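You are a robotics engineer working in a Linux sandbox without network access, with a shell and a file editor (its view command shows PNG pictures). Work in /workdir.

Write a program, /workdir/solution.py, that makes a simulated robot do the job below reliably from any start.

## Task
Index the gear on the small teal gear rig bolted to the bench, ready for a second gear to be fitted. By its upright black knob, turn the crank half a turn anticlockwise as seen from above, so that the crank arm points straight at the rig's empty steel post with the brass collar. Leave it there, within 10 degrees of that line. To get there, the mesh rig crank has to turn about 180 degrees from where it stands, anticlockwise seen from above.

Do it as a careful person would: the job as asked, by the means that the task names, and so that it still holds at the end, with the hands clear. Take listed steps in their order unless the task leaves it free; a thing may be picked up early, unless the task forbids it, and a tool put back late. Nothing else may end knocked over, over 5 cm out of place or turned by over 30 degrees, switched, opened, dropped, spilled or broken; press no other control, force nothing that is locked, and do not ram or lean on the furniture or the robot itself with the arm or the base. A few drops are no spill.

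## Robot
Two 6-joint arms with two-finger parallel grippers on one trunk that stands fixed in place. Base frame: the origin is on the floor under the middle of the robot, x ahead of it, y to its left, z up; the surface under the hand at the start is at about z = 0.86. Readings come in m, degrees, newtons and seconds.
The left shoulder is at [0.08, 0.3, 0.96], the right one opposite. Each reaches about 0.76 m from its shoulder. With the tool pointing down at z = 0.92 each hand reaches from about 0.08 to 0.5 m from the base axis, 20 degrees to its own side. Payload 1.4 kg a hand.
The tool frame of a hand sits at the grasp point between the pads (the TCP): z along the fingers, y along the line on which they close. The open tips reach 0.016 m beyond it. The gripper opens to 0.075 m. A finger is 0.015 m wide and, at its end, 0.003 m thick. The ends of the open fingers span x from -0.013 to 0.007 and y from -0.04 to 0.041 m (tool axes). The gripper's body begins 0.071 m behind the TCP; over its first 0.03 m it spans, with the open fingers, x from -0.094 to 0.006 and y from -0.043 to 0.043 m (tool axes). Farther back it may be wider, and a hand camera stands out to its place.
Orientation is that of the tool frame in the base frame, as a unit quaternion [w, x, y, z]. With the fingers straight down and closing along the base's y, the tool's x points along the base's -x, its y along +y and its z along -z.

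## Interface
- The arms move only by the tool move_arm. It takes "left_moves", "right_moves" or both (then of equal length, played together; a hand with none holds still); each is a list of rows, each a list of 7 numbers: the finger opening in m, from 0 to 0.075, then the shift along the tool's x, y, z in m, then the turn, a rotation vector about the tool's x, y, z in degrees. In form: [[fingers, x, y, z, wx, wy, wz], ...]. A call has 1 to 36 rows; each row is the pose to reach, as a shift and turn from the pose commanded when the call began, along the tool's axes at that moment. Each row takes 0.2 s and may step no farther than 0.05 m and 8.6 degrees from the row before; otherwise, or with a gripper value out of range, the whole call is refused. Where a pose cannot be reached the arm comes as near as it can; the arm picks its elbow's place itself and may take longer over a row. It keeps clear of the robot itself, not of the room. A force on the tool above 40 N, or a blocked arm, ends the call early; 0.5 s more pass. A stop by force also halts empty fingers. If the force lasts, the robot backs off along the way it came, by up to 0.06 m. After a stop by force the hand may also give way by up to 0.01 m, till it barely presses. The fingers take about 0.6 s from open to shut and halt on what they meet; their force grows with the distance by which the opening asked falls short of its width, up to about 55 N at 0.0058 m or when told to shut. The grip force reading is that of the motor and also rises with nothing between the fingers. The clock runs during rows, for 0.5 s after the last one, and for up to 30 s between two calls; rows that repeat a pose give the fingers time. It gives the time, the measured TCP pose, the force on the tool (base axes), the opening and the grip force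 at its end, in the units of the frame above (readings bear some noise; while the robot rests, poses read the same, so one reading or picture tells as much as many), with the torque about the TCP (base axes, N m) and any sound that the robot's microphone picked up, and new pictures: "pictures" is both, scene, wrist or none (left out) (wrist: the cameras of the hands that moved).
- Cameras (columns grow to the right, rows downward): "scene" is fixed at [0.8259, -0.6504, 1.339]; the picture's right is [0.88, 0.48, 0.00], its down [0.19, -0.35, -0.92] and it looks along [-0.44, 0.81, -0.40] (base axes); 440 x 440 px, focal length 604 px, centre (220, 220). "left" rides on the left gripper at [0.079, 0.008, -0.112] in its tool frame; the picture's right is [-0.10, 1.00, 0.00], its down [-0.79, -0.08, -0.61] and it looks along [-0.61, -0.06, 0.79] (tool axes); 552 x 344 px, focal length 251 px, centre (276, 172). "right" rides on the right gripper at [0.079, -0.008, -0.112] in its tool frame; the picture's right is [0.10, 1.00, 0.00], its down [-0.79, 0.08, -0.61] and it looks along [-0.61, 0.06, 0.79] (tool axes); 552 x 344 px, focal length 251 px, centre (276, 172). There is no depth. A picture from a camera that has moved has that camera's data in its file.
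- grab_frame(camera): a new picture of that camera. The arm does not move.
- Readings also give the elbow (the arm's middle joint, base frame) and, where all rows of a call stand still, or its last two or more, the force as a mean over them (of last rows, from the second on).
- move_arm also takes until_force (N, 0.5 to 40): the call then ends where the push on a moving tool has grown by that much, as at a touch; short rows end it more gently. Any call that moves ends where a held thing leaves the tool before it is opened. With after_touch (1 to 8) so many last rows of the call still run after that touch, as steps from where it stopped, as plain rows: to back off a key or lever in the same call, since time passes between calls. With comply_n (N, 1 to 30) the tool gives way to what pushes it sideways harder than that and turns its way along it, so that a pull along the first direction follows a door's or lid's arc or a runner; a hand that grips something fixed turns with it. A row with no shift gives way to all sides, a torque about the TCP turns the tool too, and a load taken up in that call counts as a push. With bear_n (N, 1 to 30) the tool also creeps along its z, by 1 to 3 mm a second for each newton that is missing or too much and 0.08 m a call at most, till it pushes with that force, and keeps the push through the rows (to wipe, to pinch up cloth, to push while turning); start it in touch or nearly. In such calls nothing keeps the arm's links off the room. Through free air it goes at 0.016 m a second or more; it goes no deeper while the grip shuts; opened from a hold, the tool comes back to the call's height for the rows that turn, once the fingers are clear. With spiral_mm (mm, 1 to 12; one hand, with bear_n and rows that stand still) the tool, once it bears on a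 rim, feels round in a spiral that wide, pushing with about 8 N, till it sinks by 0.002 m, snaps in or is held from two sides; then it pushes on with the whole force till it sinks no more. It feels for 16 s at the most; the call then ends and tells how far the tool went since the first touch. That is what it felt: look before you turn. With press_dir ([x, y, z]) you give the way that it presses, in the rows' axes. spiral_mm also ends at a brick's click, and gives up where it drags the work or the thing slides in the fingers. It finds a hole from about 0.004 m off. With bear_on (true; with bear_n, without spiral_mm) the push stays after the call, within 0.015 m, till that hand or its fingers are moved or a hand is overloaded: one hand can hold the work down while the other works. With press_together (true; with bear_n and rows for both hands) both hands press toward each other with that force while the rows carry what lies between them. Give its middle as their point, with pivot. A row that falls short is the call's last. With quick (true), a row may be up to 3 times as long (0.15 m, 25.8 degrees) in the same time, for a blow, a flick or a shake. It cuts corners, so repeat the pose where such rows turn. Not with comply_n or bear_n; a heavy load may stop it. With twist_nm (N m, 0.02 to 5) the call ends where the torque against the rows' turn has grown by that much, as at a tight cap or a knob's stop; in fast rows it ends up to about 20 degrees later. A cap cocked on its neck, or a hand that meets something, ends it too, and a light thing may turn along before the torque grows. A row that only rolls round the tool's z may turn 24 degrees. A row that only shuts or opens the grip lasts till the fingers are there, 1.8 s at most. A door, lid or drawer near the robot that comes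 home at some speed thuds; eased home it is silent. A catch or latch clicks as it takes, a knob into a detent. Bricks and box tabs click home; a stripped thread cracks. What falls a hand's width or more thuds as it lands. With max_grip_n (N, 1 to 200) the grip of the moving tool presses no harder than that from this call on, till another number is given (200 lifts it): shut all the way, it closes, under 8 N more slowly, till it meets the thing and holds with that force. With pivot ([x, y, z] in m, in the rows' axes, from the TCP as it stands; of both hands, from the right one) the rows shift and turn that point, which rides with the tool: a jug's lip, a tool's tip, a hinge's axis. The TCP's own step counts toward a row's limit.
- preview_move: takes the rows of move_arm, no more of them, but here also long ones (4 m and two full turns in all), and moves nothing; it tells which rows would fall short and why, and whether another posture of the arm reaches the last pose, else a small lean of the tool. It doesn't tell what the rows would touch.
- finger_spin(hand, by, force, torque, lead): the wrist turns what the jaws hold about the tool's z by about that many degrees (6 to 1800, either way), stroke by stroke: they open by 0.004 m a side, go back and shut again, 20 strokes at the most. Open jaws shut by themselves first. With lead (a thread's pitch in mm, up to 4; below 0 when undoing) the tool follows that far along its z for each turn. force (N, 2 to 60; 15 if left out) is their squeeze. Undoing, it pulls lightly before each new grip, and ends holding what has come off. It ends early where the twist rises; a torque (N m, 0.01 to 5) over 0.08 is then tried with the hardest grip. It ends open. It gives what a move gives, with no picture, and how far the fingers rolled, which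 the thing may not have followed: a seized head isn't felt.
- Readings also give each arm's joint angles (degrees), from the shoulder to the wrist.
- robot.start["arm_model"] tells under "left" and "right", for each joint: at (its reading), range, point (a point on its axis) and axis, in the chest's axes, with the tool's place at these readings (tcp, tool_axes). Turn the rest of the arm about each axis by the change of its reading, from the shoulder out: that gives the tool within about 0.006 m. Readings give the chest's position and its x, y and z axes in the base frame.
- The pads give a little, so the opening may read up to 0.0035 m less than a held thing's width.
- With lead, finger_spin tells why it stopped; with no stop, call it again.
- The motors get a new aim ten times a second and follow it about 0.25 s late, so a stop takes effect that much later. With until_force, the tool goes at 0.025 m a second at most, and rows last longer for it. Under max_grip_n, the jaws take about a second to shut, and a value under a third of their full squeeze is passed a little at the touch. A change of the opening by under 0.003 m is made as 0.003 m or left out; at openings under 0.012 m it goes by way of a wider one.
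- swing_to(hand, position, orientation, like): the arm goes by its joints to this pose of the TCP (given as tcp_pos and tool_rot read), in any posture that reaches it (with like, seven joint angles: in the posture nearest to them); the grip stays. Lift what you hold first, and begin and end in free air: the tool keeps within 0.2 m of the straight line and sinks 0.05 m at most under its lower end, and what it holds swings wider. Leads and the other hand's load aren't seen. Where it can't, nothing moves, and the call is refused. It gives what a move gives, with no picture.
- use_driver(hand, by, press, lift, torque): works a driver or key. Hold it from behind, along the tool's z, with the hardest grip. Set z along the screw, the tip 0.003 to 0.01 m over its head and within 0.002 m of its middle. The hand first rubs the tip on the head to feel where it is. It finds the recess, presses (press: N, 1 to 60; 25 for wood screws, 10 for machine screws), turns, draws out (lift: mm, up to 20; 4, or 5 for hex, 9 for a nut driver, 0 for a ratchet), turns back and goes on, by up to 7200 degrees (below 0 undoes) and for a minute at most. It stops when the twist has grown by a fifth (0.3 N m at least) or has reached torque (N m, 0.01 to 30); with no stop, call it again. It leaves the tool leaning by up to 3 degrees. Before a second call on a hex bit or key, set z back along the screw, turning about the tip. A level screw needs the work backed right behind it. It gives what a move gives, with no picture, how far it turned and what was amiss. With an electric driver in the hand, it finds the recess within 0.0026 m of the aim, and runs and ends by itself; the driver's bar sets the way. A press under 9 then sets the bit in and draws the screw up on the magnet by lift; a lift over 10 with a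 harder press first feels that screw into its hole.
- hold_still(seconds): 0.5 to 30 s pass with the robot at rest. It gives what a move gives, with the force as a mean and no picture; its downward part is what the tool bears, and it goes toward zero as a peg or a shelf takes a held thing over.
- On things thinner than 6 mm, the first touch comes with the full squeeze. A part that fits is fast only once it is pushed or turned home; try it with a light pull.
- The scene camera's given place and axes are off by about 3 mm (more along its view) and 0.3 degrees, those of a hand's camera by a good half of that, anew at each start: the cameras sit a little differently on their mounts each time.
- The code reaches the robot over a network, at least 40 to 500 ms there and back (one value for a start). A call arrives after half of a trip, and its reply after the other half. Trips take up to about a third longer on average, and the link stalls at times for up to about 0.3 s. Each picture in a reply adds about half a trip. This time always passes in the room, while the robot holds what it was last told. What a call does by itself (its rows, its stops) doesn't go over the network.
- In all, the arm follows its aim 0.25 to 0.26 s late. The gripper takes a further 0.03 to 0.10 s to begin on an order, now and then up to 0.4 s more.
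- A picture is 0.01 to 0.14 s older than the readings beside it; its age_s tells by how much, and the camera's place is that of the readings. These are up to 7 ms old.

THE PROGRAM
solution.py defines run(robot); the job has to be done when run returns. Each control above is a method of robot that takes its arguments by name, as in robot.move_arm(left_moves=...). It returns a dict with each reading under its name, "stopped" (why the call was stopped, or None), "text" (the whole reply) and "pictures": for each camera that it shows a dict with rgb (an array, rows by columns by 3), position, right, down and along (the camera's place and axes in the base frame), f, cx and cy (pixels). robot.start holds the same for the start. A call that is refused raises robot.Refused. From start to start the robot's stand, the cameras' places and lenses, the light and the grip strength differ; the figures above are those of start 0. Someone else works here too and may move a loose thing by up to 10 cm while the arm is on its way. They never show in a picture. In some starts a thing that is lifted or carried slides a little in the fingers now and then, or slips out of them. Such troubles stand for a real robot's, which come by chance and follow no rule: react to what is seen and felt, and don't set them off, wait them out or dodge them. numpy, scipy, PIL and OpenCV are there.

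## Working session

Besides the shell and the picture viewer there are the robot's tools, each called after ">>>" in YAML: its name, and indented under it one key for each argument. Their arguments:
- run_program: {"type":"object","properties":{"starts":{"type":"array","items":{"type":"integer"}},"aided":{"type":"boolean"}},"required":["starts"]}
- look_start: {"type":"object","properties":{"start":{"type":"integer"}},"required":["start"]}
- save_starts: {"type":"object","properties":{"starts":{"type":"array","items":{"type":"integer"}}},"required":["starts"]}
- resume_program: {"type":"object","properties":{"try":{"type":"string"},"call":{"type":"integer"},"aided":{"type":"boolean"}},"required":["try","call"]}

Start 0 reads:
time_s: 0.0
left_tcp_pos: [0.397, 0.3008, 0.8868]
left_tool_rot: [0.0, 0.003, 1.0, 0.004]
left_contact_force: [0.0, -0.5, 0.1]
left_torque: [0.01, -0.04, -0.01]
left_opening: 0.0749
left_gripper_force: 0.1
left_joint angles: [0.1, 26.6, 0.0, 93.1, 60.3, 90.5, -0.3]
left_elbow: [0.1978, 0.2999, 1.1959]
right_tcp_pos: [0.3977, -0.3002, 0.8855]
right_tool_rot: [0.003, -0.001, 1.0, 0.004]
right_contact_force: [0.4, -1.1, 1.1]
right_torque: [0.03, 0.0, 0.01]
right_opening: 0.0749
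right_gripper_force: 0.0
right_joint angles: [-0.2, 26.6, 0.0, 93.3, 59.8, 89.6, -0.3]
right_elbow: [0.198, -0.3002, 1.1959]
chest position: [-0.0002, -0.0003, 0.9602]
chest axes: [[1.0, 0.0, 0.0], [0.0, 1.0, 0.0], [0.0, 0.0, 1.0]]
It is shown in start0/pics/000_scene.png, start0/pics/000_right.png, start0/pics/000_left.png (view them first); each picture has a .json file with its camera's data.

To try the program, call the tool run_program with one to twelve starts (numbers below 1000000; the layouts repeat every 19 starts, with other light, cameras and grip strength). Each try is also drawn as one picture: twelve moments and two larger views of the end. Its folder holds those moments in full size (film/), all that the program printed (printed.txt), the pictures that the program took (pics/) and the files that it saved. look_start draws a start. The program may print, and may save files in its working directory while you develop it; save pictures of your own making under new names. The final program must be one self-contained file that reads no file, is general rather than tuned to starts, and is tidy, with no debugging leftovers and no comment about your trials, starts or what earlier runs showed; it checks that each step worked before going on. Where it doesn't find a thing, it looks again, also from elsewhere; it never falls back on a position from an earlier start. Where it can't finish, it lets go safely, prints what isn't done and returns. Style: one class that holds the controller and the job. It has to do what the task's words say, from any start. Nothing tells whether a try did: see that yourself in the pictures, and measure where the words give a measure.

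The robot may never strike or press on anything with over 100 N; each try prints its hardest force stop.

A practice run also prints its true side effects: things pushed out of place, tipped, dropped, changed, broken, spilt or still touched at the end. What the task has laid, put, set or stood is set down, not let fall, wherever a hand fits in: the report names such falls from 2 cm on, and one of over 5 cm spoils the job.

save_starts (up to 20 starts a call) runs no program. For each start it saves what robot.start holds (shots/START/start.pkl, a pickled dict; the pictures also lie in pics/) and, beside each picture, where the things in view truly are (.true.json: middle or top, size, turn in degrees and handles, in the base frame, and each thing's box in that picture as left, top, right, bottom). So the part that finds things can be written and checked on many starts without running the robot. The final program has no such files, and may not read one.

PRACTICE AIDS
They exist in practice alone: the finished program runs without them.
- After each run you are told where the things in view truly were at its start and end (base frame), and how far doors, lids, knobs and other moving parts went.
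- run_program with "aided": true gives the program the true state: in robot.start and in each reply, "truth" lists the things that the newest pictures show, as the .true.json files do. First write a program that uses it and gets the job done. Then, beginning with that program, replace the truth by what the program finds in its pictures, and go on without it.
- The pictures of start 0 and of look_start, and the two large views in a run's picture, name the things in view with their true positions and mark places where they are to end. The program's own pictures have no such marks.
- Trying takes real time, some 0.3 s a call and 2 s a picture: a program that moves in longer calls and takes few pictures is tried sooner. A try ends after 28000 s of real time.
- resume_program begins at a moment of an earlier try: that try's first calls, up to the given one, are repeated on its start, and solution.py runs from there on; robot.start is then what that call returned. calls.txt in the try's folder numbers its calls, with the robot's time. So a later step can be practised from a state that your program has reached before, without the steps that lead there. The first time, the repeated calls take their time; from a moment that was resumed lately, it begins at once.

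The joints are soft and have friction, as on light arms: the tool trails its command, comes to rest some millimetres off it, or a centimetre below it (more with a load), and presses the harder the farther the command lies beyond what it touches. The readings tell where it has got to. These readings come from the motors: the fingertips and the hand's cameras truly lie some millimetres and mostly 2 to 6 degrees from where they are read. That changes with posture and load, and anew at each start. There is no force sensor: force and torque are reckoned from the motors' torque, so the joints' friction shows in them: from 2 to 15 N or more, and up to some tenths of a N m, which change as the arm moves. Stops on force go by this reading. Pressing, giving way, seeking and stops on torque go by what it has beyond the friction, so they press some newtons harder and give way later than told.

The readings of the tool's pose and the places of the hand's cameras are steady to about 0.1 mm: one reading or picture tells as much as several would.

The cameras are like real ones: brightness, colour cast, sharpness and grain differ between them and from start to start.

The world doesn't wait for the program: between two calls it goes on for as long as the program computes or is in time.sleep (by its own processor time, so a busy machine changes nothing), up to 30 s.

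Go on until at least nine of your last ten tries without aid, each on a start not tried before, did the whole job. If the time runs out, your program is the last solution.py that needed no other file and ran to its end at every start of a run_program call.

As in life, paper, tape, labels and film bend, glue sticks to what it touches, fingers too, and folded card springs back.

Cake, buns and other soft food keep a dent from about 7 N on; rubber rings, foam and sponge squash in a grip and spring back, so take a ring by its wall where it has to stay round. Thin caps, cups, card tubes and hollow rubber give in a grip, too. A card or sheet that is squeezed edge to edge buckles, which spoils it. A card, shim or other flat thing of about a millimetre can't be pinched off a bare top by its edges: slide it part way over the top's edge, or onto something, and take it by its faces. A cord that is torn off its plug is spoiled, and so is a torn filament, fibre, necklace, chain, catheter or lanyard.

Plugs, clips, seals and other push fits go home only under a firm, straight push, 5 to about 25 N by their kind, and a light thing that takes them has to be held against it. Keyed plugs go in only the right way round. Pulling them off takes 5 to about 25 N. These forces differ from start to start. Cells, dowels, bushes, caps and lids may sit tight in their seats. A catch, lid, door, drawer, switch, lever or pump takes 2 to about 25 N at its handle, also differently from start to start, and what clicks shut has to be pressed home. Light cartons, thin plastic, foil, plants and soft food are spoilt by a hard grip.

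```bash
cd /workdir; ls -laR . | head -50; cat start0/pics/*.json; python3 -V; nproc; free -g
```

```text
.:
total 16
drwxr-xr-x  4 agent agent 4096 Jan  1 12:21 .
drwxr-xr-x 22 root  root  4096 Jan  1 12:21 ..
drwxr-xr-x  2 agent agent 4096 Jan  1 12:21 pics
drwxr-xr-x  3 agent agent 4096 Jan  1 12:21 start0

./pics:
total 8
drwxr-xr-x 2 agent agent 4096 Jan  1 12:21 .
drwxr-xr-x 4 agent agent 4096 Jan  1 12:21 ..

./start0:
total 12
drwxr-xr-x 3 agent agent 4096 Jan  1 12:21 .
drwxr-xr-x 4 agent agent 4096 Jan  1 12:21 ..
drwxr-xr-x 2 agent agent 4096 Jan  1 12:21 pics

./start0/pics:
total 832
drwxr-xr-x 2 agent agent   4096 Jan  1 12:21 .
drwxr-xr-x 3 agent agent   4096 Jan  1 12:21 ..
-rw-r--r-- 1 agent agent    198 Jan  1  1970 000_left.json
-rw-r--r-- 1 agent agent 280209 Jan  1  1970 000_left.png
-rw-r--r-- 1 agent agent    197 Jan  1  1970 000_right.json
-rw-r--r-- 1 agent agent 234536 Jan  1  1970 000_right.png
-rw-r--r-- 1 agent agent    196 Jan  1  1970 000_scene.json
-rw-r--r-- 1 agent agent 309954 Jan  1  1970 000_scene.png
{"position": [0.3178, 0.3094, 0.999], "right": [0.1051, 0.9944, 0.0083], "down": [0.7866, -0.0883, 0.6112], "along": [0.6085, -0.0577, -0.7915], "f": 251.3, "cx": 276.0, "cy": 172.0, "age_s": 0.071}{"position": [0.3186, -0.3103, 0.9969], "right": [-0.099, 0.9951, 0.0078], "down": [0.7845, 0.0732, 0.6157], "along": [0.6122, 0.067, -0.7879], "f": 251.3, "cx": 276.0, "cy": 172.0, "age_s": 0.084}{"position": [0.8259, -0.6504, 1.339], "right": [0.8799, 0.4751, 0.0], "down": [0.1894, -0.3508, -0.9171], "along": [-0.4357, 0.807, -0.3987], "f": 604.4, "cx": 220.0, "cy": 220.0, "age_s": 0.072}Python 3.13.15
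2
               total        used        free      shared  buff/cache   available
Mem:               3           0           3           0           0           3
Swap:              0           0           0
```

View /workdir/start0/pics/000_scene.png

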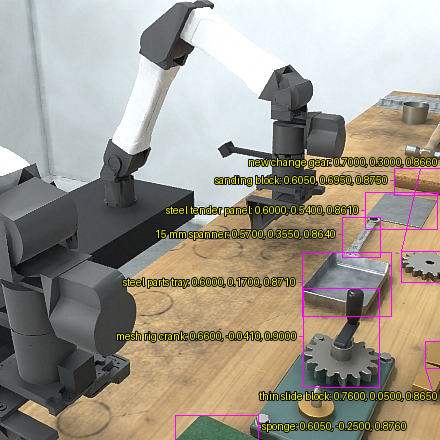

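View /workdir/start0/pics/000_right.png

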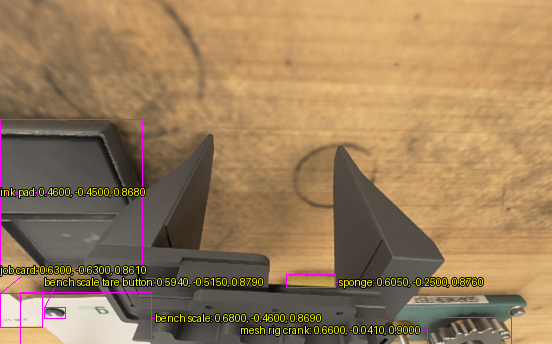

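View /workdir/start0/pics/000_left.png

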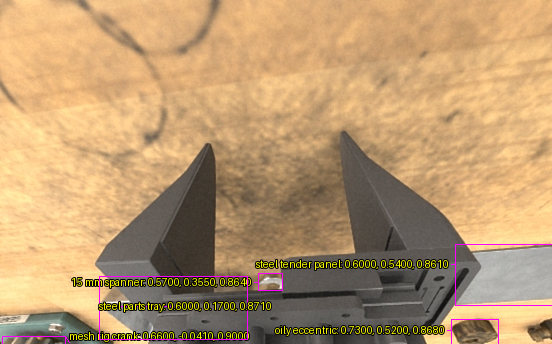

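>>> save_starts:
  starts: [0,1,2,3,4,5,6,7,8,9,10,11,12,13,14,15,16,17,18]

```text
shots/0: start.pkl, pics/000_scene.true.json, pics/000_right.true.json, pics/000_left.true.json
shots/1: start.pkl, pics/000_scene.true.json, pics/000_right.true.json, pics/000_left.true.json
shots/2: start.pkl, pics/000_scene.true.json, pics/000_right.true.json, pics/000_left.true.json
shots/3: start.pkl, pics/000_scene.true.json, pics/000_right.true.json, pics/000_left.true.json
shots/4: start.pkl, pics/000_scene.true.json, pics/000_right.true.json, pics/000_left.true.json
shots/5: start.pkl, pics/000_scene.true.json, pics/000_right.true.json, pics/000_left.true.json
shots/6: start.pkl, pics/000_scene.true.json, pics/000_right.true.json, pics/000_left.true.json
shots/7: start.pkl, pics/000_scene.true.json, pics/000_right.true.json, pics/000_left.true.json
shots/8: start.pkl, pics/000_scene.true.json, pics/000_right.true.json, pics/000_left.true.json
shots/9: start.pkl, pics/000_scene.true.json, pics/000_right.true.json, pics/000_left.true.json
shots/10: start.pkl, pics/000_scene.true.json, pics/000_right.true.json, pics/000_left.true.json
shots/11: start.pkl, pics/000_scene.true.json, pics/000_right.true.json, pics/000_left.true.json
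shots/12: start.pkl, pics/000_scene.true.json, pics/000_right.true.json, pics/000_left.true.json
shots/13: start.pkl, pics/000_scene.true.json, pics/000_right.true.json, pics/000_left.true.json
shots/14: start.pkl, pics/000_scene.true.json, pics/000_right.true.json, pics/000_left.true.json
shots/15: start.pkl, pics/000_scene.true.json, pics/000_right.true.json, pics/000_left.true.json
shots/16: start.pkl, pics/000_scene.true.json, pics/000_right.true.json, pics/000_left.true.json
shots/17: start.pkl, pics/000_scene.true.json, pics/000_right.true.json, pics/000_left.true.json
shots/18: start.pkl, pics/000_scene.true.json, pics/000_right.true.json, pics/000_left.true.json
```

```bash
cd /workdir; ls -R shots | head -40
```

```text
shots:
0
1
10
11
12
13
14
15
16
17
18
2
3
4
5
6
7
8
9

shots/0:
pics
start.pkl

shots/0/pics:
000_left.json
000_left.png
000_left.true.json
000_right.json
000_right.png
000_right.true.json
000_scene.json
000_scene.png
000_scene.true.json

shots/1:
pics
start.pkl
```

```bash
cd /workdir; cat shots/0/pics/000_scene.true.json; echo; python3 -c "
import pickle
d=pickle.load(open('shots/0/start.pkl','rb'))
for k,v in d.items():
    if k!='pictures': print(k,':',v)
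print(d['pictures'].keys(), d['pictures']['scene'].keys())
"
python3 -c "
import json
for s in range(19):
    t=json.load(open(f'shots/{s}/pics/000_scene.true.json'))
    c=json.load(open(f'shots/{s}/pics/000_scene.json'))
    T=t if isinstance(t,list) else t.get('things',t)
    print(s,c['position'],c['f'],[x for x in T if 'rig' in json.dumps(x)])
"
```

```text
{"time_s": 0.0, "things": [{"name": "mesh rig crank", "centre": [0.66, -0.041, 0.9], "handles": [[0.66, -0.008, 0.946]], "moves": "turns", "axis": [0.0, 0.0, 1.0], "pivot": [0.66, -0.048, 0.882], "now": 0.0, "shut_open": [0.0, 360.0], "box": [303, 288, 379, 387]}, {"name": "ink pad", "centre": [0.46, -0.45, 0.868], "size": [0.11, 0.144, 0.016], "yaw": -90.0, "tilt": 0, "foot_top_z": [0.86, 0.876]}, {"name": "15 mm spanner", "centre": [0.57, 0.355, 0.864], "size": [0.195, 0.034, 0.01], "yaw": -88.0, "tilt": 1, "foot_top_z": [0.858, 0.87], "handles": [[0.569, 0.354, 0.864]], "box": [342, 217, 380, 257]}, {"name": "sponge", "centre": [0.605, -0.25, 0.876], "corners": [[0.652, -0.224, 0.863], [0.563, -0.216, 0.863], [0.558, -0.276, 0.863], [0.647, -0.284, 0.877]], "top_z": 0.892, "box": [175, 415, 258, 440]}, {"name": "steel parts tray", "centre": [0.6, 0.17, 0.871], "size": [0.15, 0.1, 0.022], "yaw": -90.0, "tilt": 0, "foot_top_z": [0.86, 0.882], "box": [302, 252, 391, 316]}, {"name": "bench scale tare button", "centre": [0.594, -0.515, 0.879], "handles": [[0.594, -0.515, 0.881]], "moves": "slides", "axis": [0.0, 0.0, -1.0], "now": -0.0, "shut_open": [0.0, 0.002]}, {"name": "new change gear", "centre": [0.7, 0.3, 0.866], "size": [0.09, 0.09, 0.012], "yaw": -90.0, "tilt": 0, "foot_top_z": [0.86, 0.872], "box": [401, 251, 440, 282]}, {"name": "steel tender panel", "centre": [0.6, 0.54, 0.861], "size": [0.16, 0.11, 0.003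], "yaw": -90.0, "tilt": 0, "foot_top_z": [0.86, 0.863], "box": [365, 192, 437, 229]}, {"name": "bench scale", "centre": [0.68, -0.46, 0.869], "size": [0.17, 0.22, 0.018], "yaw": -90.0, "tilt": 0, "foot_top_z": [0.86, 0.878]}, {"name": "oily eccentric", "centre": [0.73, 0.52, 0.868], "size": [0.048, 0.048, 0.016], "yaw": -40.0, "tilt": 0, "foot_top_z": [0.86, 0.876]}, {"name": "job card", "centre": [0.63, -0.63, 0.861], "size": [0.127, 0.076, 0.002], "yaw": -87.0, "tilt": 0, "foot_top_z": [0.86, 0.862]}, {"name": "thin slide block", "centre": [0.76, 0.05, 0.865], "size": [0.05, 0.026, 0.01], "yaw": -86.0, "tilt": 0, "foot_top_z": [0.86, 0.87], "box": [425, 341, 440, 368]}, {"name": "sanding block", "centre": [0.605, 0.695, 0.875], "size": [0.11, 0.062, 0.03], "yaw": -2.0, "tilt": 0, "foot_top_z": [0.86, 0.89], "box": [394, 168, 440, 195]}]}
stopped : None
text : time_s: 0.0
left_tcp_pos: [0.397, 0.3008, 0.8868]
left_tool_rot: [0.0, 0.003, 1.0, 0.004]
left_contact_force: [0.0, -0.5, 0.1]
left_torque: [0.01, -0.04, -0.01]
left_opening: 0.0749
left_gripper_force: 0.1
left_joint angles: [0.1, 26.6, 0.0, 93.1, 60.3, 90.5, -0.3]
left_elbow: [0.1978, 0.2999, 1.1959]
right_tcp_pos: [0.3977, -0.3002, 0.8855]
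right_tool_rot: [0.003, -0.001, 1.0, 0.004]
right_contact_force: [0.4, -1.1, 1.1]
right_torque: [0.03, 0.0, 0.01]
right_opening: 0.0749
right_gripper_force: 0.0
right_joint angles: [-0.2, 26.6, 0.0, 93.3, 59.8, 89.6, -0.3]
right_elbow: [0.198, -0.3002, 1.1959]
chest position: [-0.0002, -0.0003, 0.9602]
chest axes: [[1.0, 0.0, 0.0], [0.0, 1.0, 0.0], [0.0, 0.0, 1.0]]
time_s : 0.0
left_tcp_pos : [0.397, 0.3008, 0.8868]
left_tool_rot : [0.0, 0.003, 1.0, 0.004]
left_contact_force : [0.0, -0.5, 0.1]
left_torque : [0.01, -0.04, -0.01]
left_opening : 0.0749
left_gripper_force : 0.1
left_joint angles : [0.1, 26.6, 0.0, 93.1, 60.3, 90.5, -0.3]
left_elbow : [0.1978, 0.2999, 1.1959]
right_tcp_pos : [0.3977, -0.3002, 0.8855]
right_tool_rot : [0.003, -0.001, 1.0, 0.004]
right_contact_force : [0.4, -1.1, 1.1]
right_torque : [0.03, 0.0, 0.01]
right_opening : 0.0749
right_gripper_force : 0.0
right_joint angles : [-0.2, 26.6, 0.0, 93.3, 59.8, 89.6, -0.3]
right_elbow : [0.198, -0.3002, 1.1959]
chest position : [-0.0002, -0.0003, 0.9602]
chest axes : [[1.0, 0.0, 0.0], [0.0, 1.0, 0.0], [0.0, 0.0, 1.0]]
arm_model : {'left': {'at': [0.11, 26.57, 0.0, 93.06, 60.32, 90.46, -0.29], 'range': [[-148.0, 173.0], [-88.0, 118.0], [0.0, 0.0], [2.0, 175.0], [-88.0, 88.0], [2.0, 178.0], [-118.0, 118.0]], 'point': [[0.06, 0.3, -0.0409], [0.08, 0.2999, 0.0], [0.08, 0.2999, 0.0], [0.1981, 0.2997, 0.2361], [0.4407, 0.2993, 0.1671], [0.4803, 0.2992, 0.0932], [0.4408, 0.2996, 0.0578]], 'axis': [[0.0, 0.0, -1.0], [0.0019, 1.0, 0.0], [0.0, 0.0, 0.0], [0.0019, 1.0, 0.0], [0.0019, 1.0, 0.0], [1.0, -0.0019, 0.0008], [-0.0008, -0.008, 1.0]], 'slides': [False, False, False, False, False, False, False], 'tcp': [0.3969, 0.3009, -0.0732], 'tool_axes': [[-1.0, 0.0069, -0.0008], [0.0069, 0.9999, 0.008], [0.0008, 0.008, -1.0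]]}, 'right': {'at': [-0.21, 26.61, 0.0, 93.26, 59.84, 89.56, -0.35], 'range': [[-148.0, 173.0], [-88.0, 118.0], [0.0, 0.0], [2.0, 175.0], [-88.0, 88.0], [2.0, 178.0], [-118.0, 118.0]], 'point': [[0.06, -0.3, -0.0409], [0.08, -0.3, 0.0], [0.08, -0.3, 0.0], [0.1983, -0.3005, 0.236], [0.4406, -0.3014, 0.166], [0.4805, -0.3016, 0.0922], [0.4411, -0.3011, 0.0567]], 'axis': [[0.0, 0.0, 1.0], [0.0037, 1.0, 0.0], [0.0, 0.0, 0.0], [0.0037, 1.0, 0.0], [0.0037, 1.0, 0.0], [-1.0, 0.0037, -0.005], [0.005, 0.0077, -1.0]], 'slides': [False, False, False, False, False, False, False], 'tcp': [0.3978, -0.3002, -0.0745], 'tool_axes': [[-1.0, -0.0023, -0.005], [-0.0024, 1.0, 0.0077], [0.005, 0.0077, -1.0]]}}
dict_keys(['scene', 'right', 'left']) dict_keys(['position', 'right', 'down', 'along', 'f', 'cx', 'cy', 'age_s', 'rgb'])
0 [0.8259, -0.6504, 1.339] 604.4 [{'name': 'mesh rig crank', 'centre': [0.66, -0.041, 0.9], 'handles': [[0.66, -0.008, 0.946]], 'moves': 'turns', 'axis': [0.0, 0.0, 1.0], 'pivot': [0.66, -0.048, 0.882], 'now': 0.0, 'shut_open': [0.0, 360.0], 'box': [303, 288, 379, 387]}]
1 [0.6119, -0.7741, 1.2765] 604.4 [{'name': 'mesh rig crank', 'centre': [0.71, 0.009, 0.9], 'handles': [[0.71, 0.042, 0.946]], 'moves': 'turns', 'axis': [0.0, 0.0, 1.0], 'pivot': [0.71, 0.002, 0.882], 'now': 0.0, 'shut_open': [0.0, 360.0], 'box': [320, 273, 388, 357]}]
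2 [0.8245, -0.7166, 1.2828] 604.4 [{'name': 'mesh rig crank', 'centre': [0.71, -0.041, 0.9], 'handles': [[0.71, -0.008, 0.946]], 'moves': 'turns', 'axis': [0.0, 0.0, 1.0], 'pivot': [0.71, -0.048, 0.882], 'now': 0.0, 'shut_open': [0.0, 360.0], 'box': [296, 286, 370, 381]}]
3 [0.8837, -0.6562, 1.2457] 604.4 [{'name': 'mesh rig crank', 'centre': [0.66, -0.041, 0.9], 'handles': [[0.66, -0.008, 0.946]], 'moves': 'turns', 'axis': [0.0, 0.0, 1.0], 'pivot': [0.66, -0.048, 0.882], 'now': 0.0, 'shut_open': [0.0, 360.0], 'box': [291, 287, 369, 385]}]
4 [1.0034, -0.6384, 1.1845] 571.8 [{'name': 'mesh rig crank', 'centre': [0.71, 0.009, 0.9], 'handles': [[0.71, 0.042, 0.946]], 'moves': 'turns', 'axis': [0.0, 0.0, 1.0], 'pivot': [0.71, 0.002, 0.882], 'now': 0.0, 'shut_open': [0.0, 360.0], 'box': [361, 277, 438, 365]}]
5 [-0.1769, 0.8375, 1.4364] 604.4 [{'name': 'mesh rig crank', 'centre': [0.71, -0.041, 0.9], 'handles': [[0.71, -0.008, 0.946]], 'moves': 'turns', 'axis': [0.0, 0.0, 1.0], 'pivot': [0.71, -0.048, 0.882], 'now': 0.0, 'shut_open': [0.0, 360.0], 'box': [112, 197, 153, 231]}]
6 [0.5415, -0.7259, 1.3589] 604.4 [{'name': 'mesh rig crank', 'centre': [0.66, -0.041, 0.9], 'handles': [[0.66, -0.008, 0.946]], 'moves': 'turns', 'axis': [0.0, 0.0, 1.0], 'pivot': [0.66, -0.048, 0.882], 'now': 0.0, 'shut_open': [0.0, 360.0], 'box': [321, 277, 392, 371]}]
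7 [0.8178, -0.7121, 1.3104] 604.4 [{'name': 'mesh rig crank', 'centre': [0.71, 0.009, 0.9], 'handles': [[0.71, 0.042, 0.946]], 'moves': 'turns', 'axis': [0.0, 0.0, 1.0], 'pivot': [0.71, 0.002, 0.882], 'now': 0.0, 'shut_open': [0.0, 360.0], 'box': [305, 280, 375, 369]}]
8 [-0.2235, -0.7953, 1.4372] 604.4 [{'name': 'mesh rig crank', 'centre': [0.71, -0.041, 0.9], 'handles': [[0.71, -0.008, 0.946]], 'moves': 'turns', 'axis': [0.0, 0.0, 1.0], 'pivot': [0.71, -0.048, 0.882], 'now': 0.0, 'shut_open': [0.0, 360.0], 'box': [307, 199, 332, 250]}]
9 [-0.2104, 0.822, 1.4526] 604.4 [{'name': 'mesh rig crank', 'centre': [0.66, -0.041, 0.9], 'handles': [[0.66, -0.008, 0.946]], 'moves': 'turns', 'axis': [0.0, 0.0, 1.0], 'pivot': [0.66, -0.048, 0.882], 'now': 0.0, 'shut_open': [0.0, 360.0], 'box': [134, 198, 175, 237]}]
10 [0.4563, 0.7444, 1.3576] 604.4 [{'name': 'mesh rig crank', 'centre': [0.71, 0.009, 0.9], 'handles': [[0.71, 0.042, 0.946]], 'moves': 'turns', 'axis': [0.0, 0.0, 1.0], 'pivot': [0.71, 0.002, 0.882], 'now': 0.0, 'shut_open': [0.0, 360.0], 'box': [49, 286, 113, 342]}]
11 [1.0262, -0.5502, 1.3664] 604.4 [{'name': 'mesh rig crank', 'centre': [0.71, -0.041, 0.9], 'handles': [[0.71, -0.008, 0.946]], 'moves': 'turns', 'axis': [0.0, 0.0, 1.0], 'pivot': [0.71, -0.048, 0.882], 'now': 0.0, 'shut_open': [0.0, 360.0], 'box': [332, 298, 410, 398]}]
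12 [-0.2292, 0.8217, 1.4265] 604.4 [{'name': 'mesh rig crank', 'centre': [0.66, -0.041, 0.9], 'handles': [[0.66, -0.008, 0.946]], 'moves': 'turns', 'axis': [0.0, 0.0, 1.0], 'pivot': [0.66, -0.048, 0.882], 'now': 0.0, 'shut_open': [0.0, 360.0], 'box': [140, 204, 181, 242]}]
13 [0.8501, -0.6947, 1.3028] 604.4 [{'name': 'mesh rig crank', 'centre': [0.71, 0.009, 0.9], 'handles': [[0.71, 0.042, 0.946]], 'moves': 'turns', 'axis': [0.0, 0.0, 1.0], 'pivot': [0.71, 0.002, 0.882], 'now': 0.0, 'shut_open': [0.0, 360.0], 'box': [299, 283, 370, 375]}]
14 [0.8995, -0.6963, 1.2162] 604.4 [{'name': 'mesh rig crank', 'centre': [0.71, -0.041, 0.9], 'handles': [[0.71, -0.008, 0.946]], 'moves': 'turns', 'axis': [0.0, 0.0, 1.0], 'pivot': [0.71, -0.048, 0.882], 'now': 0.0, 'shut_open': [0.0, 360.0], 'box': [296, 280, 373, 375]}]
15 [0.7679, -0.7424, 1.272] 604.4 [{'name': 'mesh rig crank', 'centre': [0.71, 0.009, 0.9], 'handles': [[0.71, 0.042, 0.946]], 'moves': 'turns', 'axis': [0.0, 0.0, 1.0], 'pivot': [0.71, 0.002, 0.882], 'now': 0.0, 'shut_open': [0.0, 360.0], 'box': [301, 276, 370, 363]}]
16 [0.9723, -0.646, 1.2581] 604.4 [{'name': 'mesh rig crank', 'centre': [0.71, -0.041, 0.9], 'handles': [[0.71, -0.008, 0.946]], 'moves': 'turns', 'axis': [0.0, 0.0, 1.0], 'pivot': [0.71, -0.048, 0.882], 'now': 0.0, 'shut_open': [0.0, 360.0], 'box': [347, 286, 427, 385]}]
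17 [0.8338, -0.725, 1.2419] 604.4 [{'name': 'mesh rig crank', 'centre': [0.71, -0.041, 0.9], 'handles': [[0.71, -0.008, 0.946]], 'moves': 'turns', 'axis': [0.0, 0.0, 1.0], 'pivot': [0.71, -0.048, 0.882], 'now': 0.0, 'shut_open': [0.0, 360.0], 'box': [302, 283, 378, 377]}]
18 [1.0283, 0.5844, 1.2945] 572.5 [{'name': 'mesh rig crank', 'centre': [0.71, -0.041, 0.9], 'handles': [[0.71, -0.008, 0.946]], 'moves': 'turns', 'axis': [0.0, 0.0, 1.0], 'pivot': [0.71, -0.048, 0.882], 'now': 0.0, 'shut_open': [0.0, 360.0], 'box': [6, 293, 77, 360]}]
```

```bash
cd /workdir; python3 -c "
from PIL import Image, ImageDraw
import pickle
for n,rg in enumerate([range(0,9),range(9,19)]):
    W=Image.new('RGB',(440*4,440*3))
    for i,s in enumerate(rg):
        d=pickle.load(open(f'shots/{s}/start.pkl','rb'))
        im=Image.fromarray(d['pictures']['scene']['rgb']); ImageDraw.Draw(im).text((5,5),str(s),fill=(255,0,0))
        W.paste(im,(440*(i%4),440*(i//4)))
    W.save(f'/tmp/m{n}.png')
"
```

```text
(no output)
```

View /tmp/m0.png

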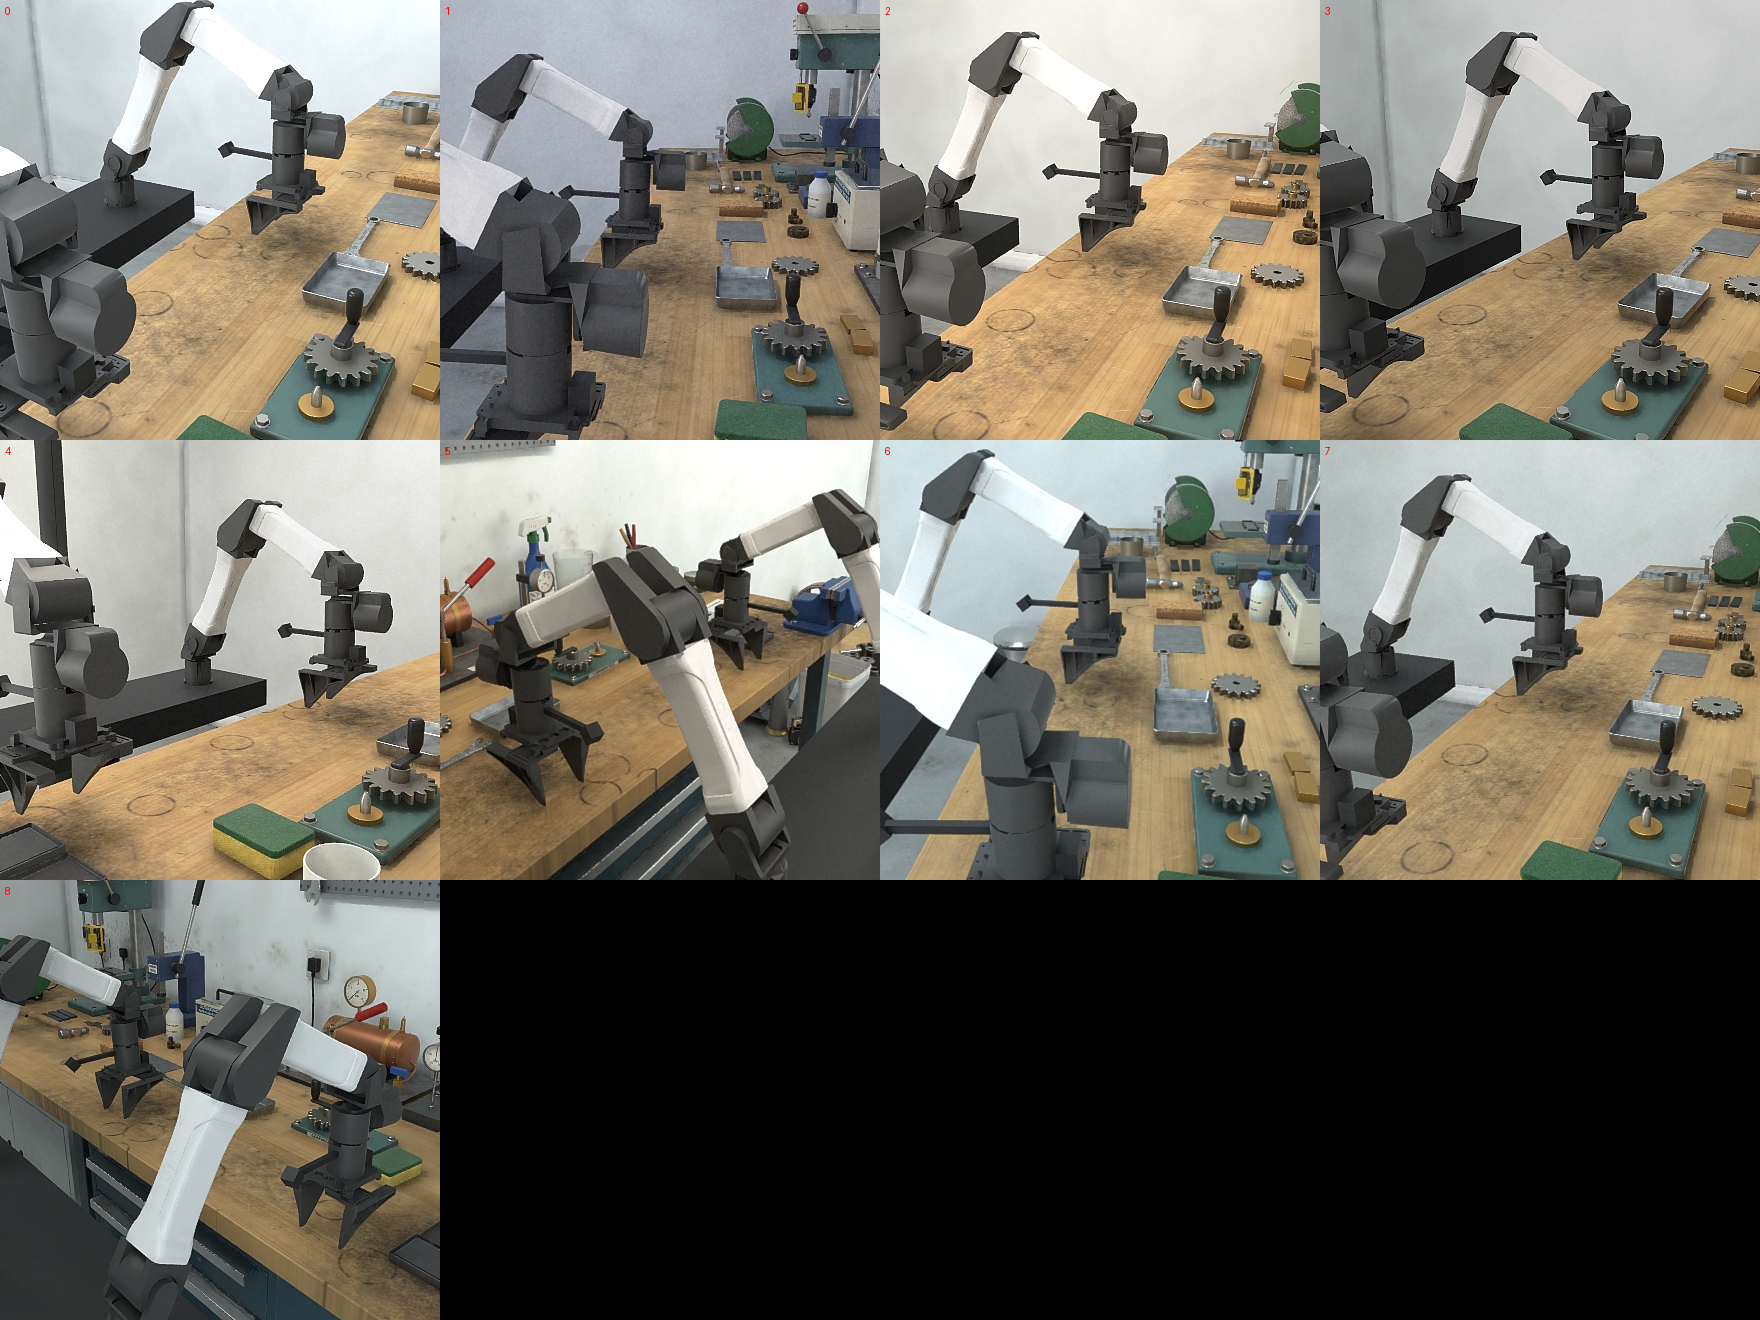

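View /tmp/m1.png

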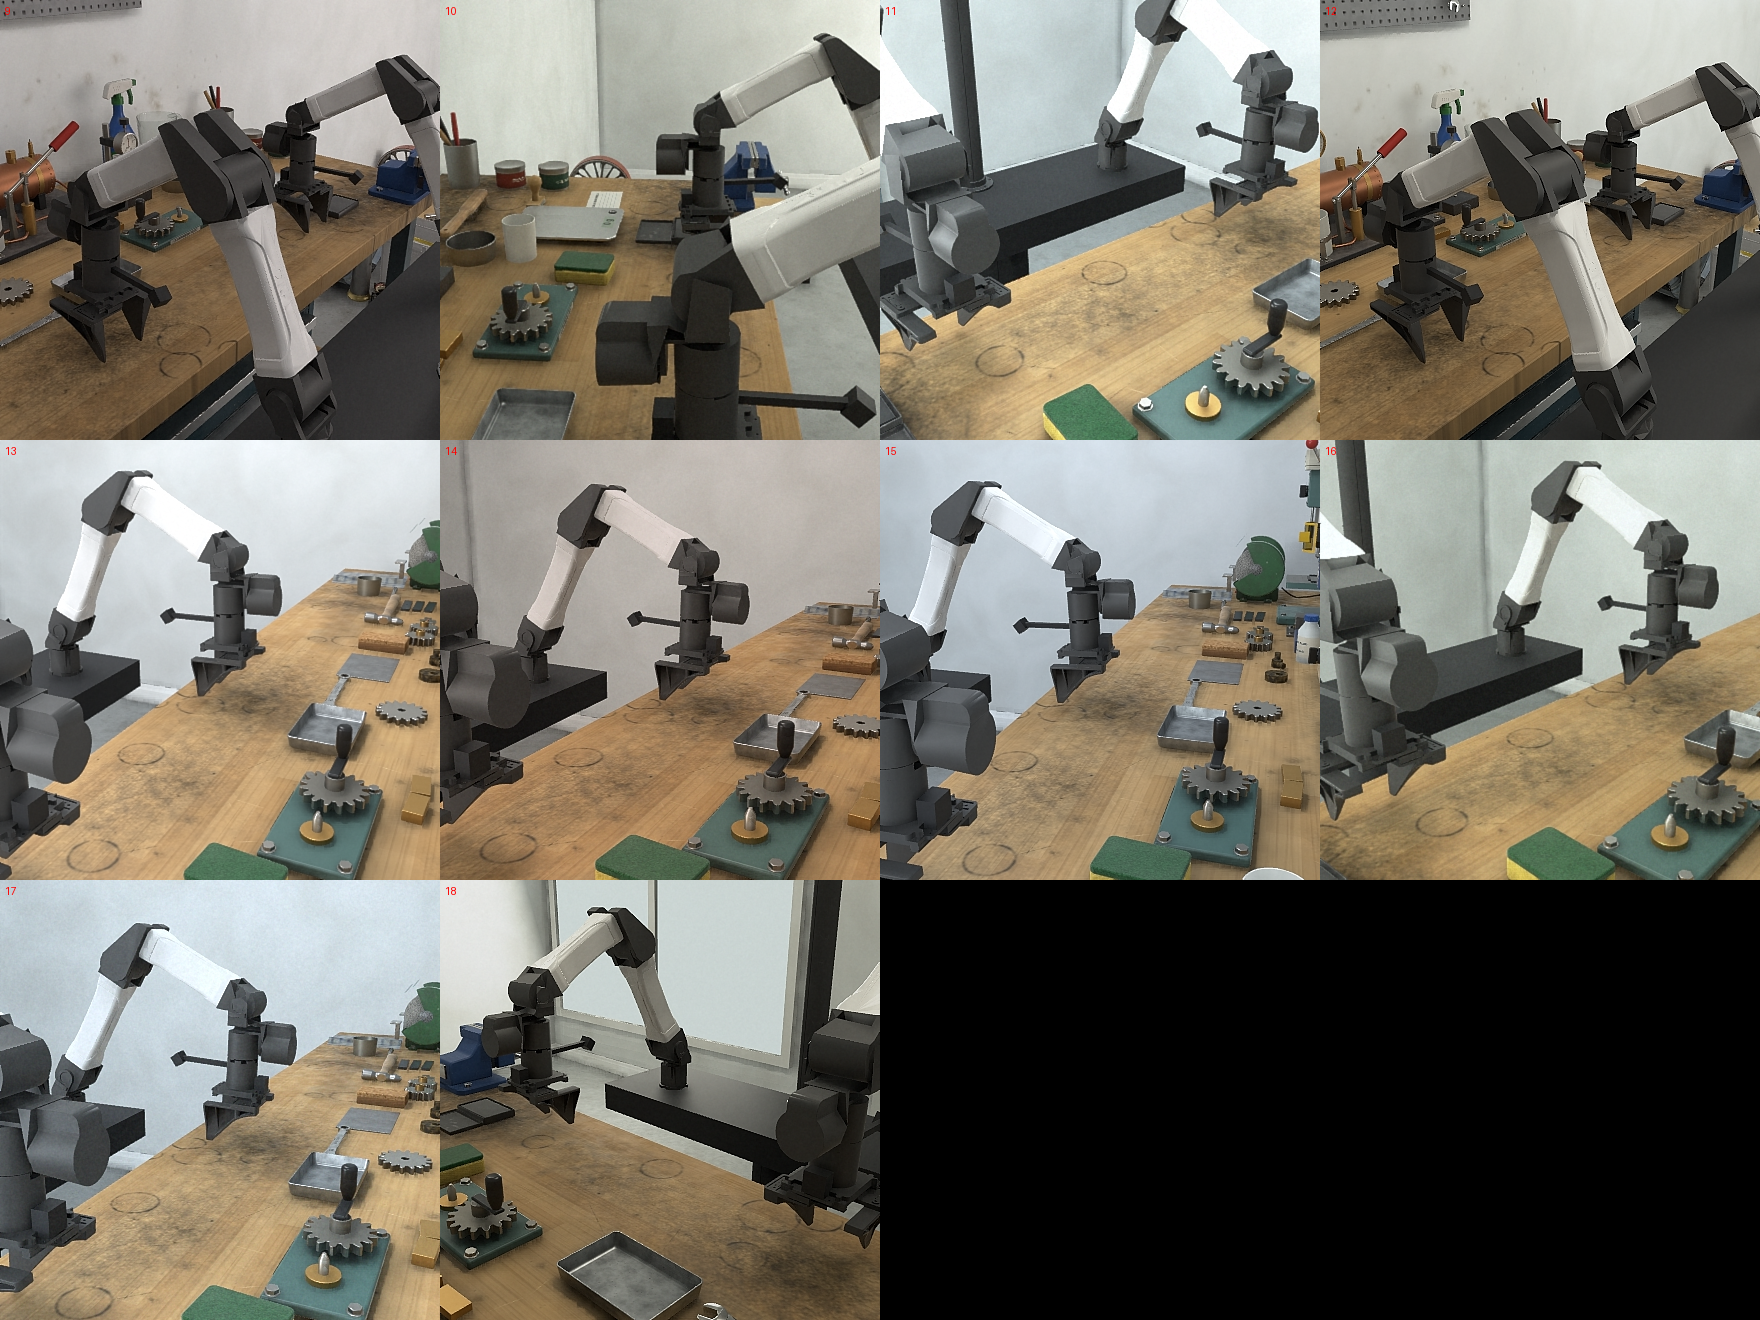

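```bash
mkdir -p /workdir/dev; cd /workdir; cat > dev/kin.py <<'E'
import numpy as np, pickle
from scipy.spatial.transform import Rotation as Rot
from scipy.optimize import least_squares
def fk(m,chest,q):
    R=np.eye(3);t=np.zeros(3)
    for a,p,q0,qi in zip(m['axis'],m['point'],m['at'],q):
        Ri=Rot.from_rotvec(np.array(a)*np.radians(qi-q0)).as_matrix();p=np.array(p)
        t=t+R@(p-Ri@p);R=R@Ri
    return R@np.array(m['tcp'])+t+chest, R@np.array(m['tool_axes']).T
def ori(yaw,pitch):
    y,p=np.radians([yaw,pitch])
    z=np.array([np.cos(y)*np.cos(p),np.sin(y)*np.cos(p),-np.sin(p)]);yy=np.array([-np.sin(y),np.cos(y),0])
    return np.c_[np.cross(yy,z),yy,z]
def ik(m,chest,p,R):
    idx=[0,1,3,4,5,6];rg=np.array(m['range'])[idx]
    def f(x):
        q=np.zeros(7);q[idx]=x;P,Q=fk(m,chest,q)
        return np.r_[P-p,0.3*Rot.from_matrix(Q@R.T).as_rotvec()]
    r=least_squares(f,np.array(m['at'])[idx],bounds=(rg[:,0],rg[:,1]))
    return r.x,np.linalg.norm(r.fun)
if __name__=='__main__':
    d=pickle.load(open('shots/0/start.pkl','rb'));ch=np.array(d['chest position'])
    for h,sy in(('left',.3),('right',-.3)):
      for P in [(0.71,0.042),(0.71,-0.038),(0.71,-0.008),(0.71,-0.088),(0.66,-0.008),(0.66,-0.088)]:
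        yaw=np.degrees(np.arctan2(P[1]-sy,P[0]-0.06))
        out=[]
        for pitch in range(0,70,5):
            x,e=ik(d['arm_model'][h],ch,np.array([*P,0.95]),ori(yaw,pitch))
            if e<1e-3: out.append((pitch,round(x[2])))
        print(h,P,round(yaw),out)
E
python3 dev/kin.py
python3 -c "
import json,pickle
for s in (0,1,2,5,8,10):
    d=pickle.load(open(f'shots/{s}/start.pkl','rb'))
    print(s,d['chest position'],d['left_tcp_pos'],d['right_tcp_pos'])
    T={}
    for c in ('scene','left','right'):
        for x in json.load(open(f'shots/{s}/pics/000_{c}.true.json'))['things']: T[x['name']]=x
    print('  ',[(n,x['centre'],x.get('foot_top_z',[0,0])[1]) for n,x in T.items() if abs(x['centre'][1])<0.4])
"
```

```text
left (0.71, 0.042) -22 [(0, 77), (5, 74), (10, 69), (15, 64), (20, 56), (25, 44), (30, 21)]
left (0.71, -0.038) -27 [(0, 61), (5, 57), (10, 51), (15, 42), (20, 23)]
left (0.71, -0.008) -25 [(0, 68), (5, 64), (10, 59), (15, 52), (20, 41), (25, 14)]
left (0.71, -0.088) -31 [(0, 44), (5, 38), (10, 25)]
left (0.66, -0.008) -27 [(0, 87), (5, 84), (10, 80), (15, 75), (20, 69), (25, 61), (30, 50), (35, 32)]
left (0.66, -0.088) -33 [(0, 70), (5, 67), (10, 62), (15, 55), (20, 45), (25, 28)]
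right (0.71, 0.042) 28 [(0, 59), (5, 56), (10, 49), (15, 40), (20, 14)]
right (0.71, -0.038) 22 [(0, 76), (5, 73), (10, 69), (15, 63), (20, 55), (25, 43), (30, 14)]
right (0.71, -0.008) 24 [(0, 71), (5, 67), (10, 63), (15, 56), (20, 47), (25, 30)]
right (0.71, -0.088) 18 [(0, 83), (5, 80), (10, 76), (15, 71), (20, 64), (25, 55), (30, 42)]
right (0.66, -0.008) 26 [(0, 89), (5, 87), (10, 83), (15, 78), (20, 72), (25, 64), (30, 54), (35, 39)]
right (0.66, -0.088) 19 [(0, 100), (5, 97), (10, 94), (15, 90), (20, 84), (25, 78), (30, 70), (35, 60), (40, 47), (45, 23)]
0 [-0.0002, -0.0003, 0.9602] [0.397, 0.3008, 0.8868] [0.3977, -0.3002, 0.8855]
   [('mesh rig crank', [0.66, -0.041, 0.9], 0), ('15 mm spanner', [0.57, 0.355, 0.864], 0.87), ('sponge', [0.605, -0.25, 0.876], 0), ('steel parts tray', [0.6, 0.17, 0.871], 0.882), ('new change gear', [0.7, 0.3, 0.866], 0.872), ('thin slide block', [0.76, 0.05, 0.865], 0.87)]
1 [0.0, 0.0001, 0.96] [0.3985, 0.3006, 0.8864] [0.4005, -0.3029, 0.8859]
   [('mesh rig crank', [0.71, 0.009, 0.9], 0), ('steel parts tray', [0.65, 0.22, 0.871], 0.882), ('sponge', [0.655, -0.2, 0.876], 0), ('new change gear', [0.75, 0.35, 0.866], 0.872)]
2 [-0.0002, 0.0002, 0.96] [0.3976, 0.3036, 0.886] [0.3984, -0.3026, 0.8852]
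   [('mesh rig crank', [0.71, -0.041, 0.9], 0), ('15 mm spanner', [0.62, 0.355, 0.864], 0.87), ('sponge', [0.655, -0.25, 0.876], 0), ('steel parts tray', [0.65, 0.17, 0.871], 0.882), ('new change gear', [0.75, 0.3, 0.866], 0.872)]
5 [0.0001, -0.0001, 0.9599] [0.3983, 0.2999, 0.8869] [0.3985, -0.3007, 0.8855]
   [('mesh rig crank', [0.71, -0.041, 0.9], 0), ('15 mm spanner', [0.62, 0.355, 0.864], 0.87), ('steel parts tray', [0.65, 0.17, 0.871], 0.882), ('top tool chest drawer', [0.516, 0.11, 0.665], 0), ('new change gear', [0.75, 0.3, 0.866], 0.872), ('pot of small nuts', [0.79, -0.32, 0.898], 0.935), ('second tool chest drawer', [0.516, 0.11, 0.549], 0)]
8 [0.0001, 0.0001, 0.96] [0.3969, 0.3007, 0.8857] [0.3992, -0.3001, 0.8852]
   [('mesh rig crank', [0.71, -0.041, 0.9], 0), ('15 mm spanner', [0.62, 0.355, 0.864], 0.87), ('sponge', [0.655, -0.25, 0.876], 0), ('steel parts tray', [0.65, 0.17, 0.871], 0.882), ('top tool chest drawer', [0.516, 0.11, 0.665], 0), ('second tool chest drawer', [0.516, 0.11, 0.549], 0)]
10 [-0.0001, 0.0001, 0.9601] [0.3989, 0.301, 0.8868] [0.3988, -0.3001, 0.8856]
   [('mesh rig crank', [0.71, 0.009, 0.9], 0), ('steel parts tray', [0.65, 0.22, 0.871], 0.882), ('sponge', [0.655, -0.2, 0.876], 0), ('pot of small nuts', [0.79, -0.27, 0.898], 0.935)]
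```

```bash
cd /workdir; python3 -c "
from PIL import Image, ImageDraw
import pickle,json
W=Image.new('RGB',(1500,1000))
for i,s in enumerate([0,4,6,11,18,9]):
    d=pickle.load(open(f'shots/{s}/start.pkl','rb'))
    b=[x for x in json.load(open(f'shots/{s}/pics/000_scene.true.json'))['things'] if 'rig' in x['name']][0]['box']
    cx,cy=(b[0]+b[2])//2,(b[1]+b[3])//2+20
    im=Image.fromarray(d['pictures']['scene']['rgb']).crop((cx-90,cy-90,cx+90,cy+90)).resize((500,500),Image.BICUBIC)
    W.paste(im,(500*(i%3),500*(i//3)))
W.save('/tmp/m.png')
"
```

```text
(no output)
```

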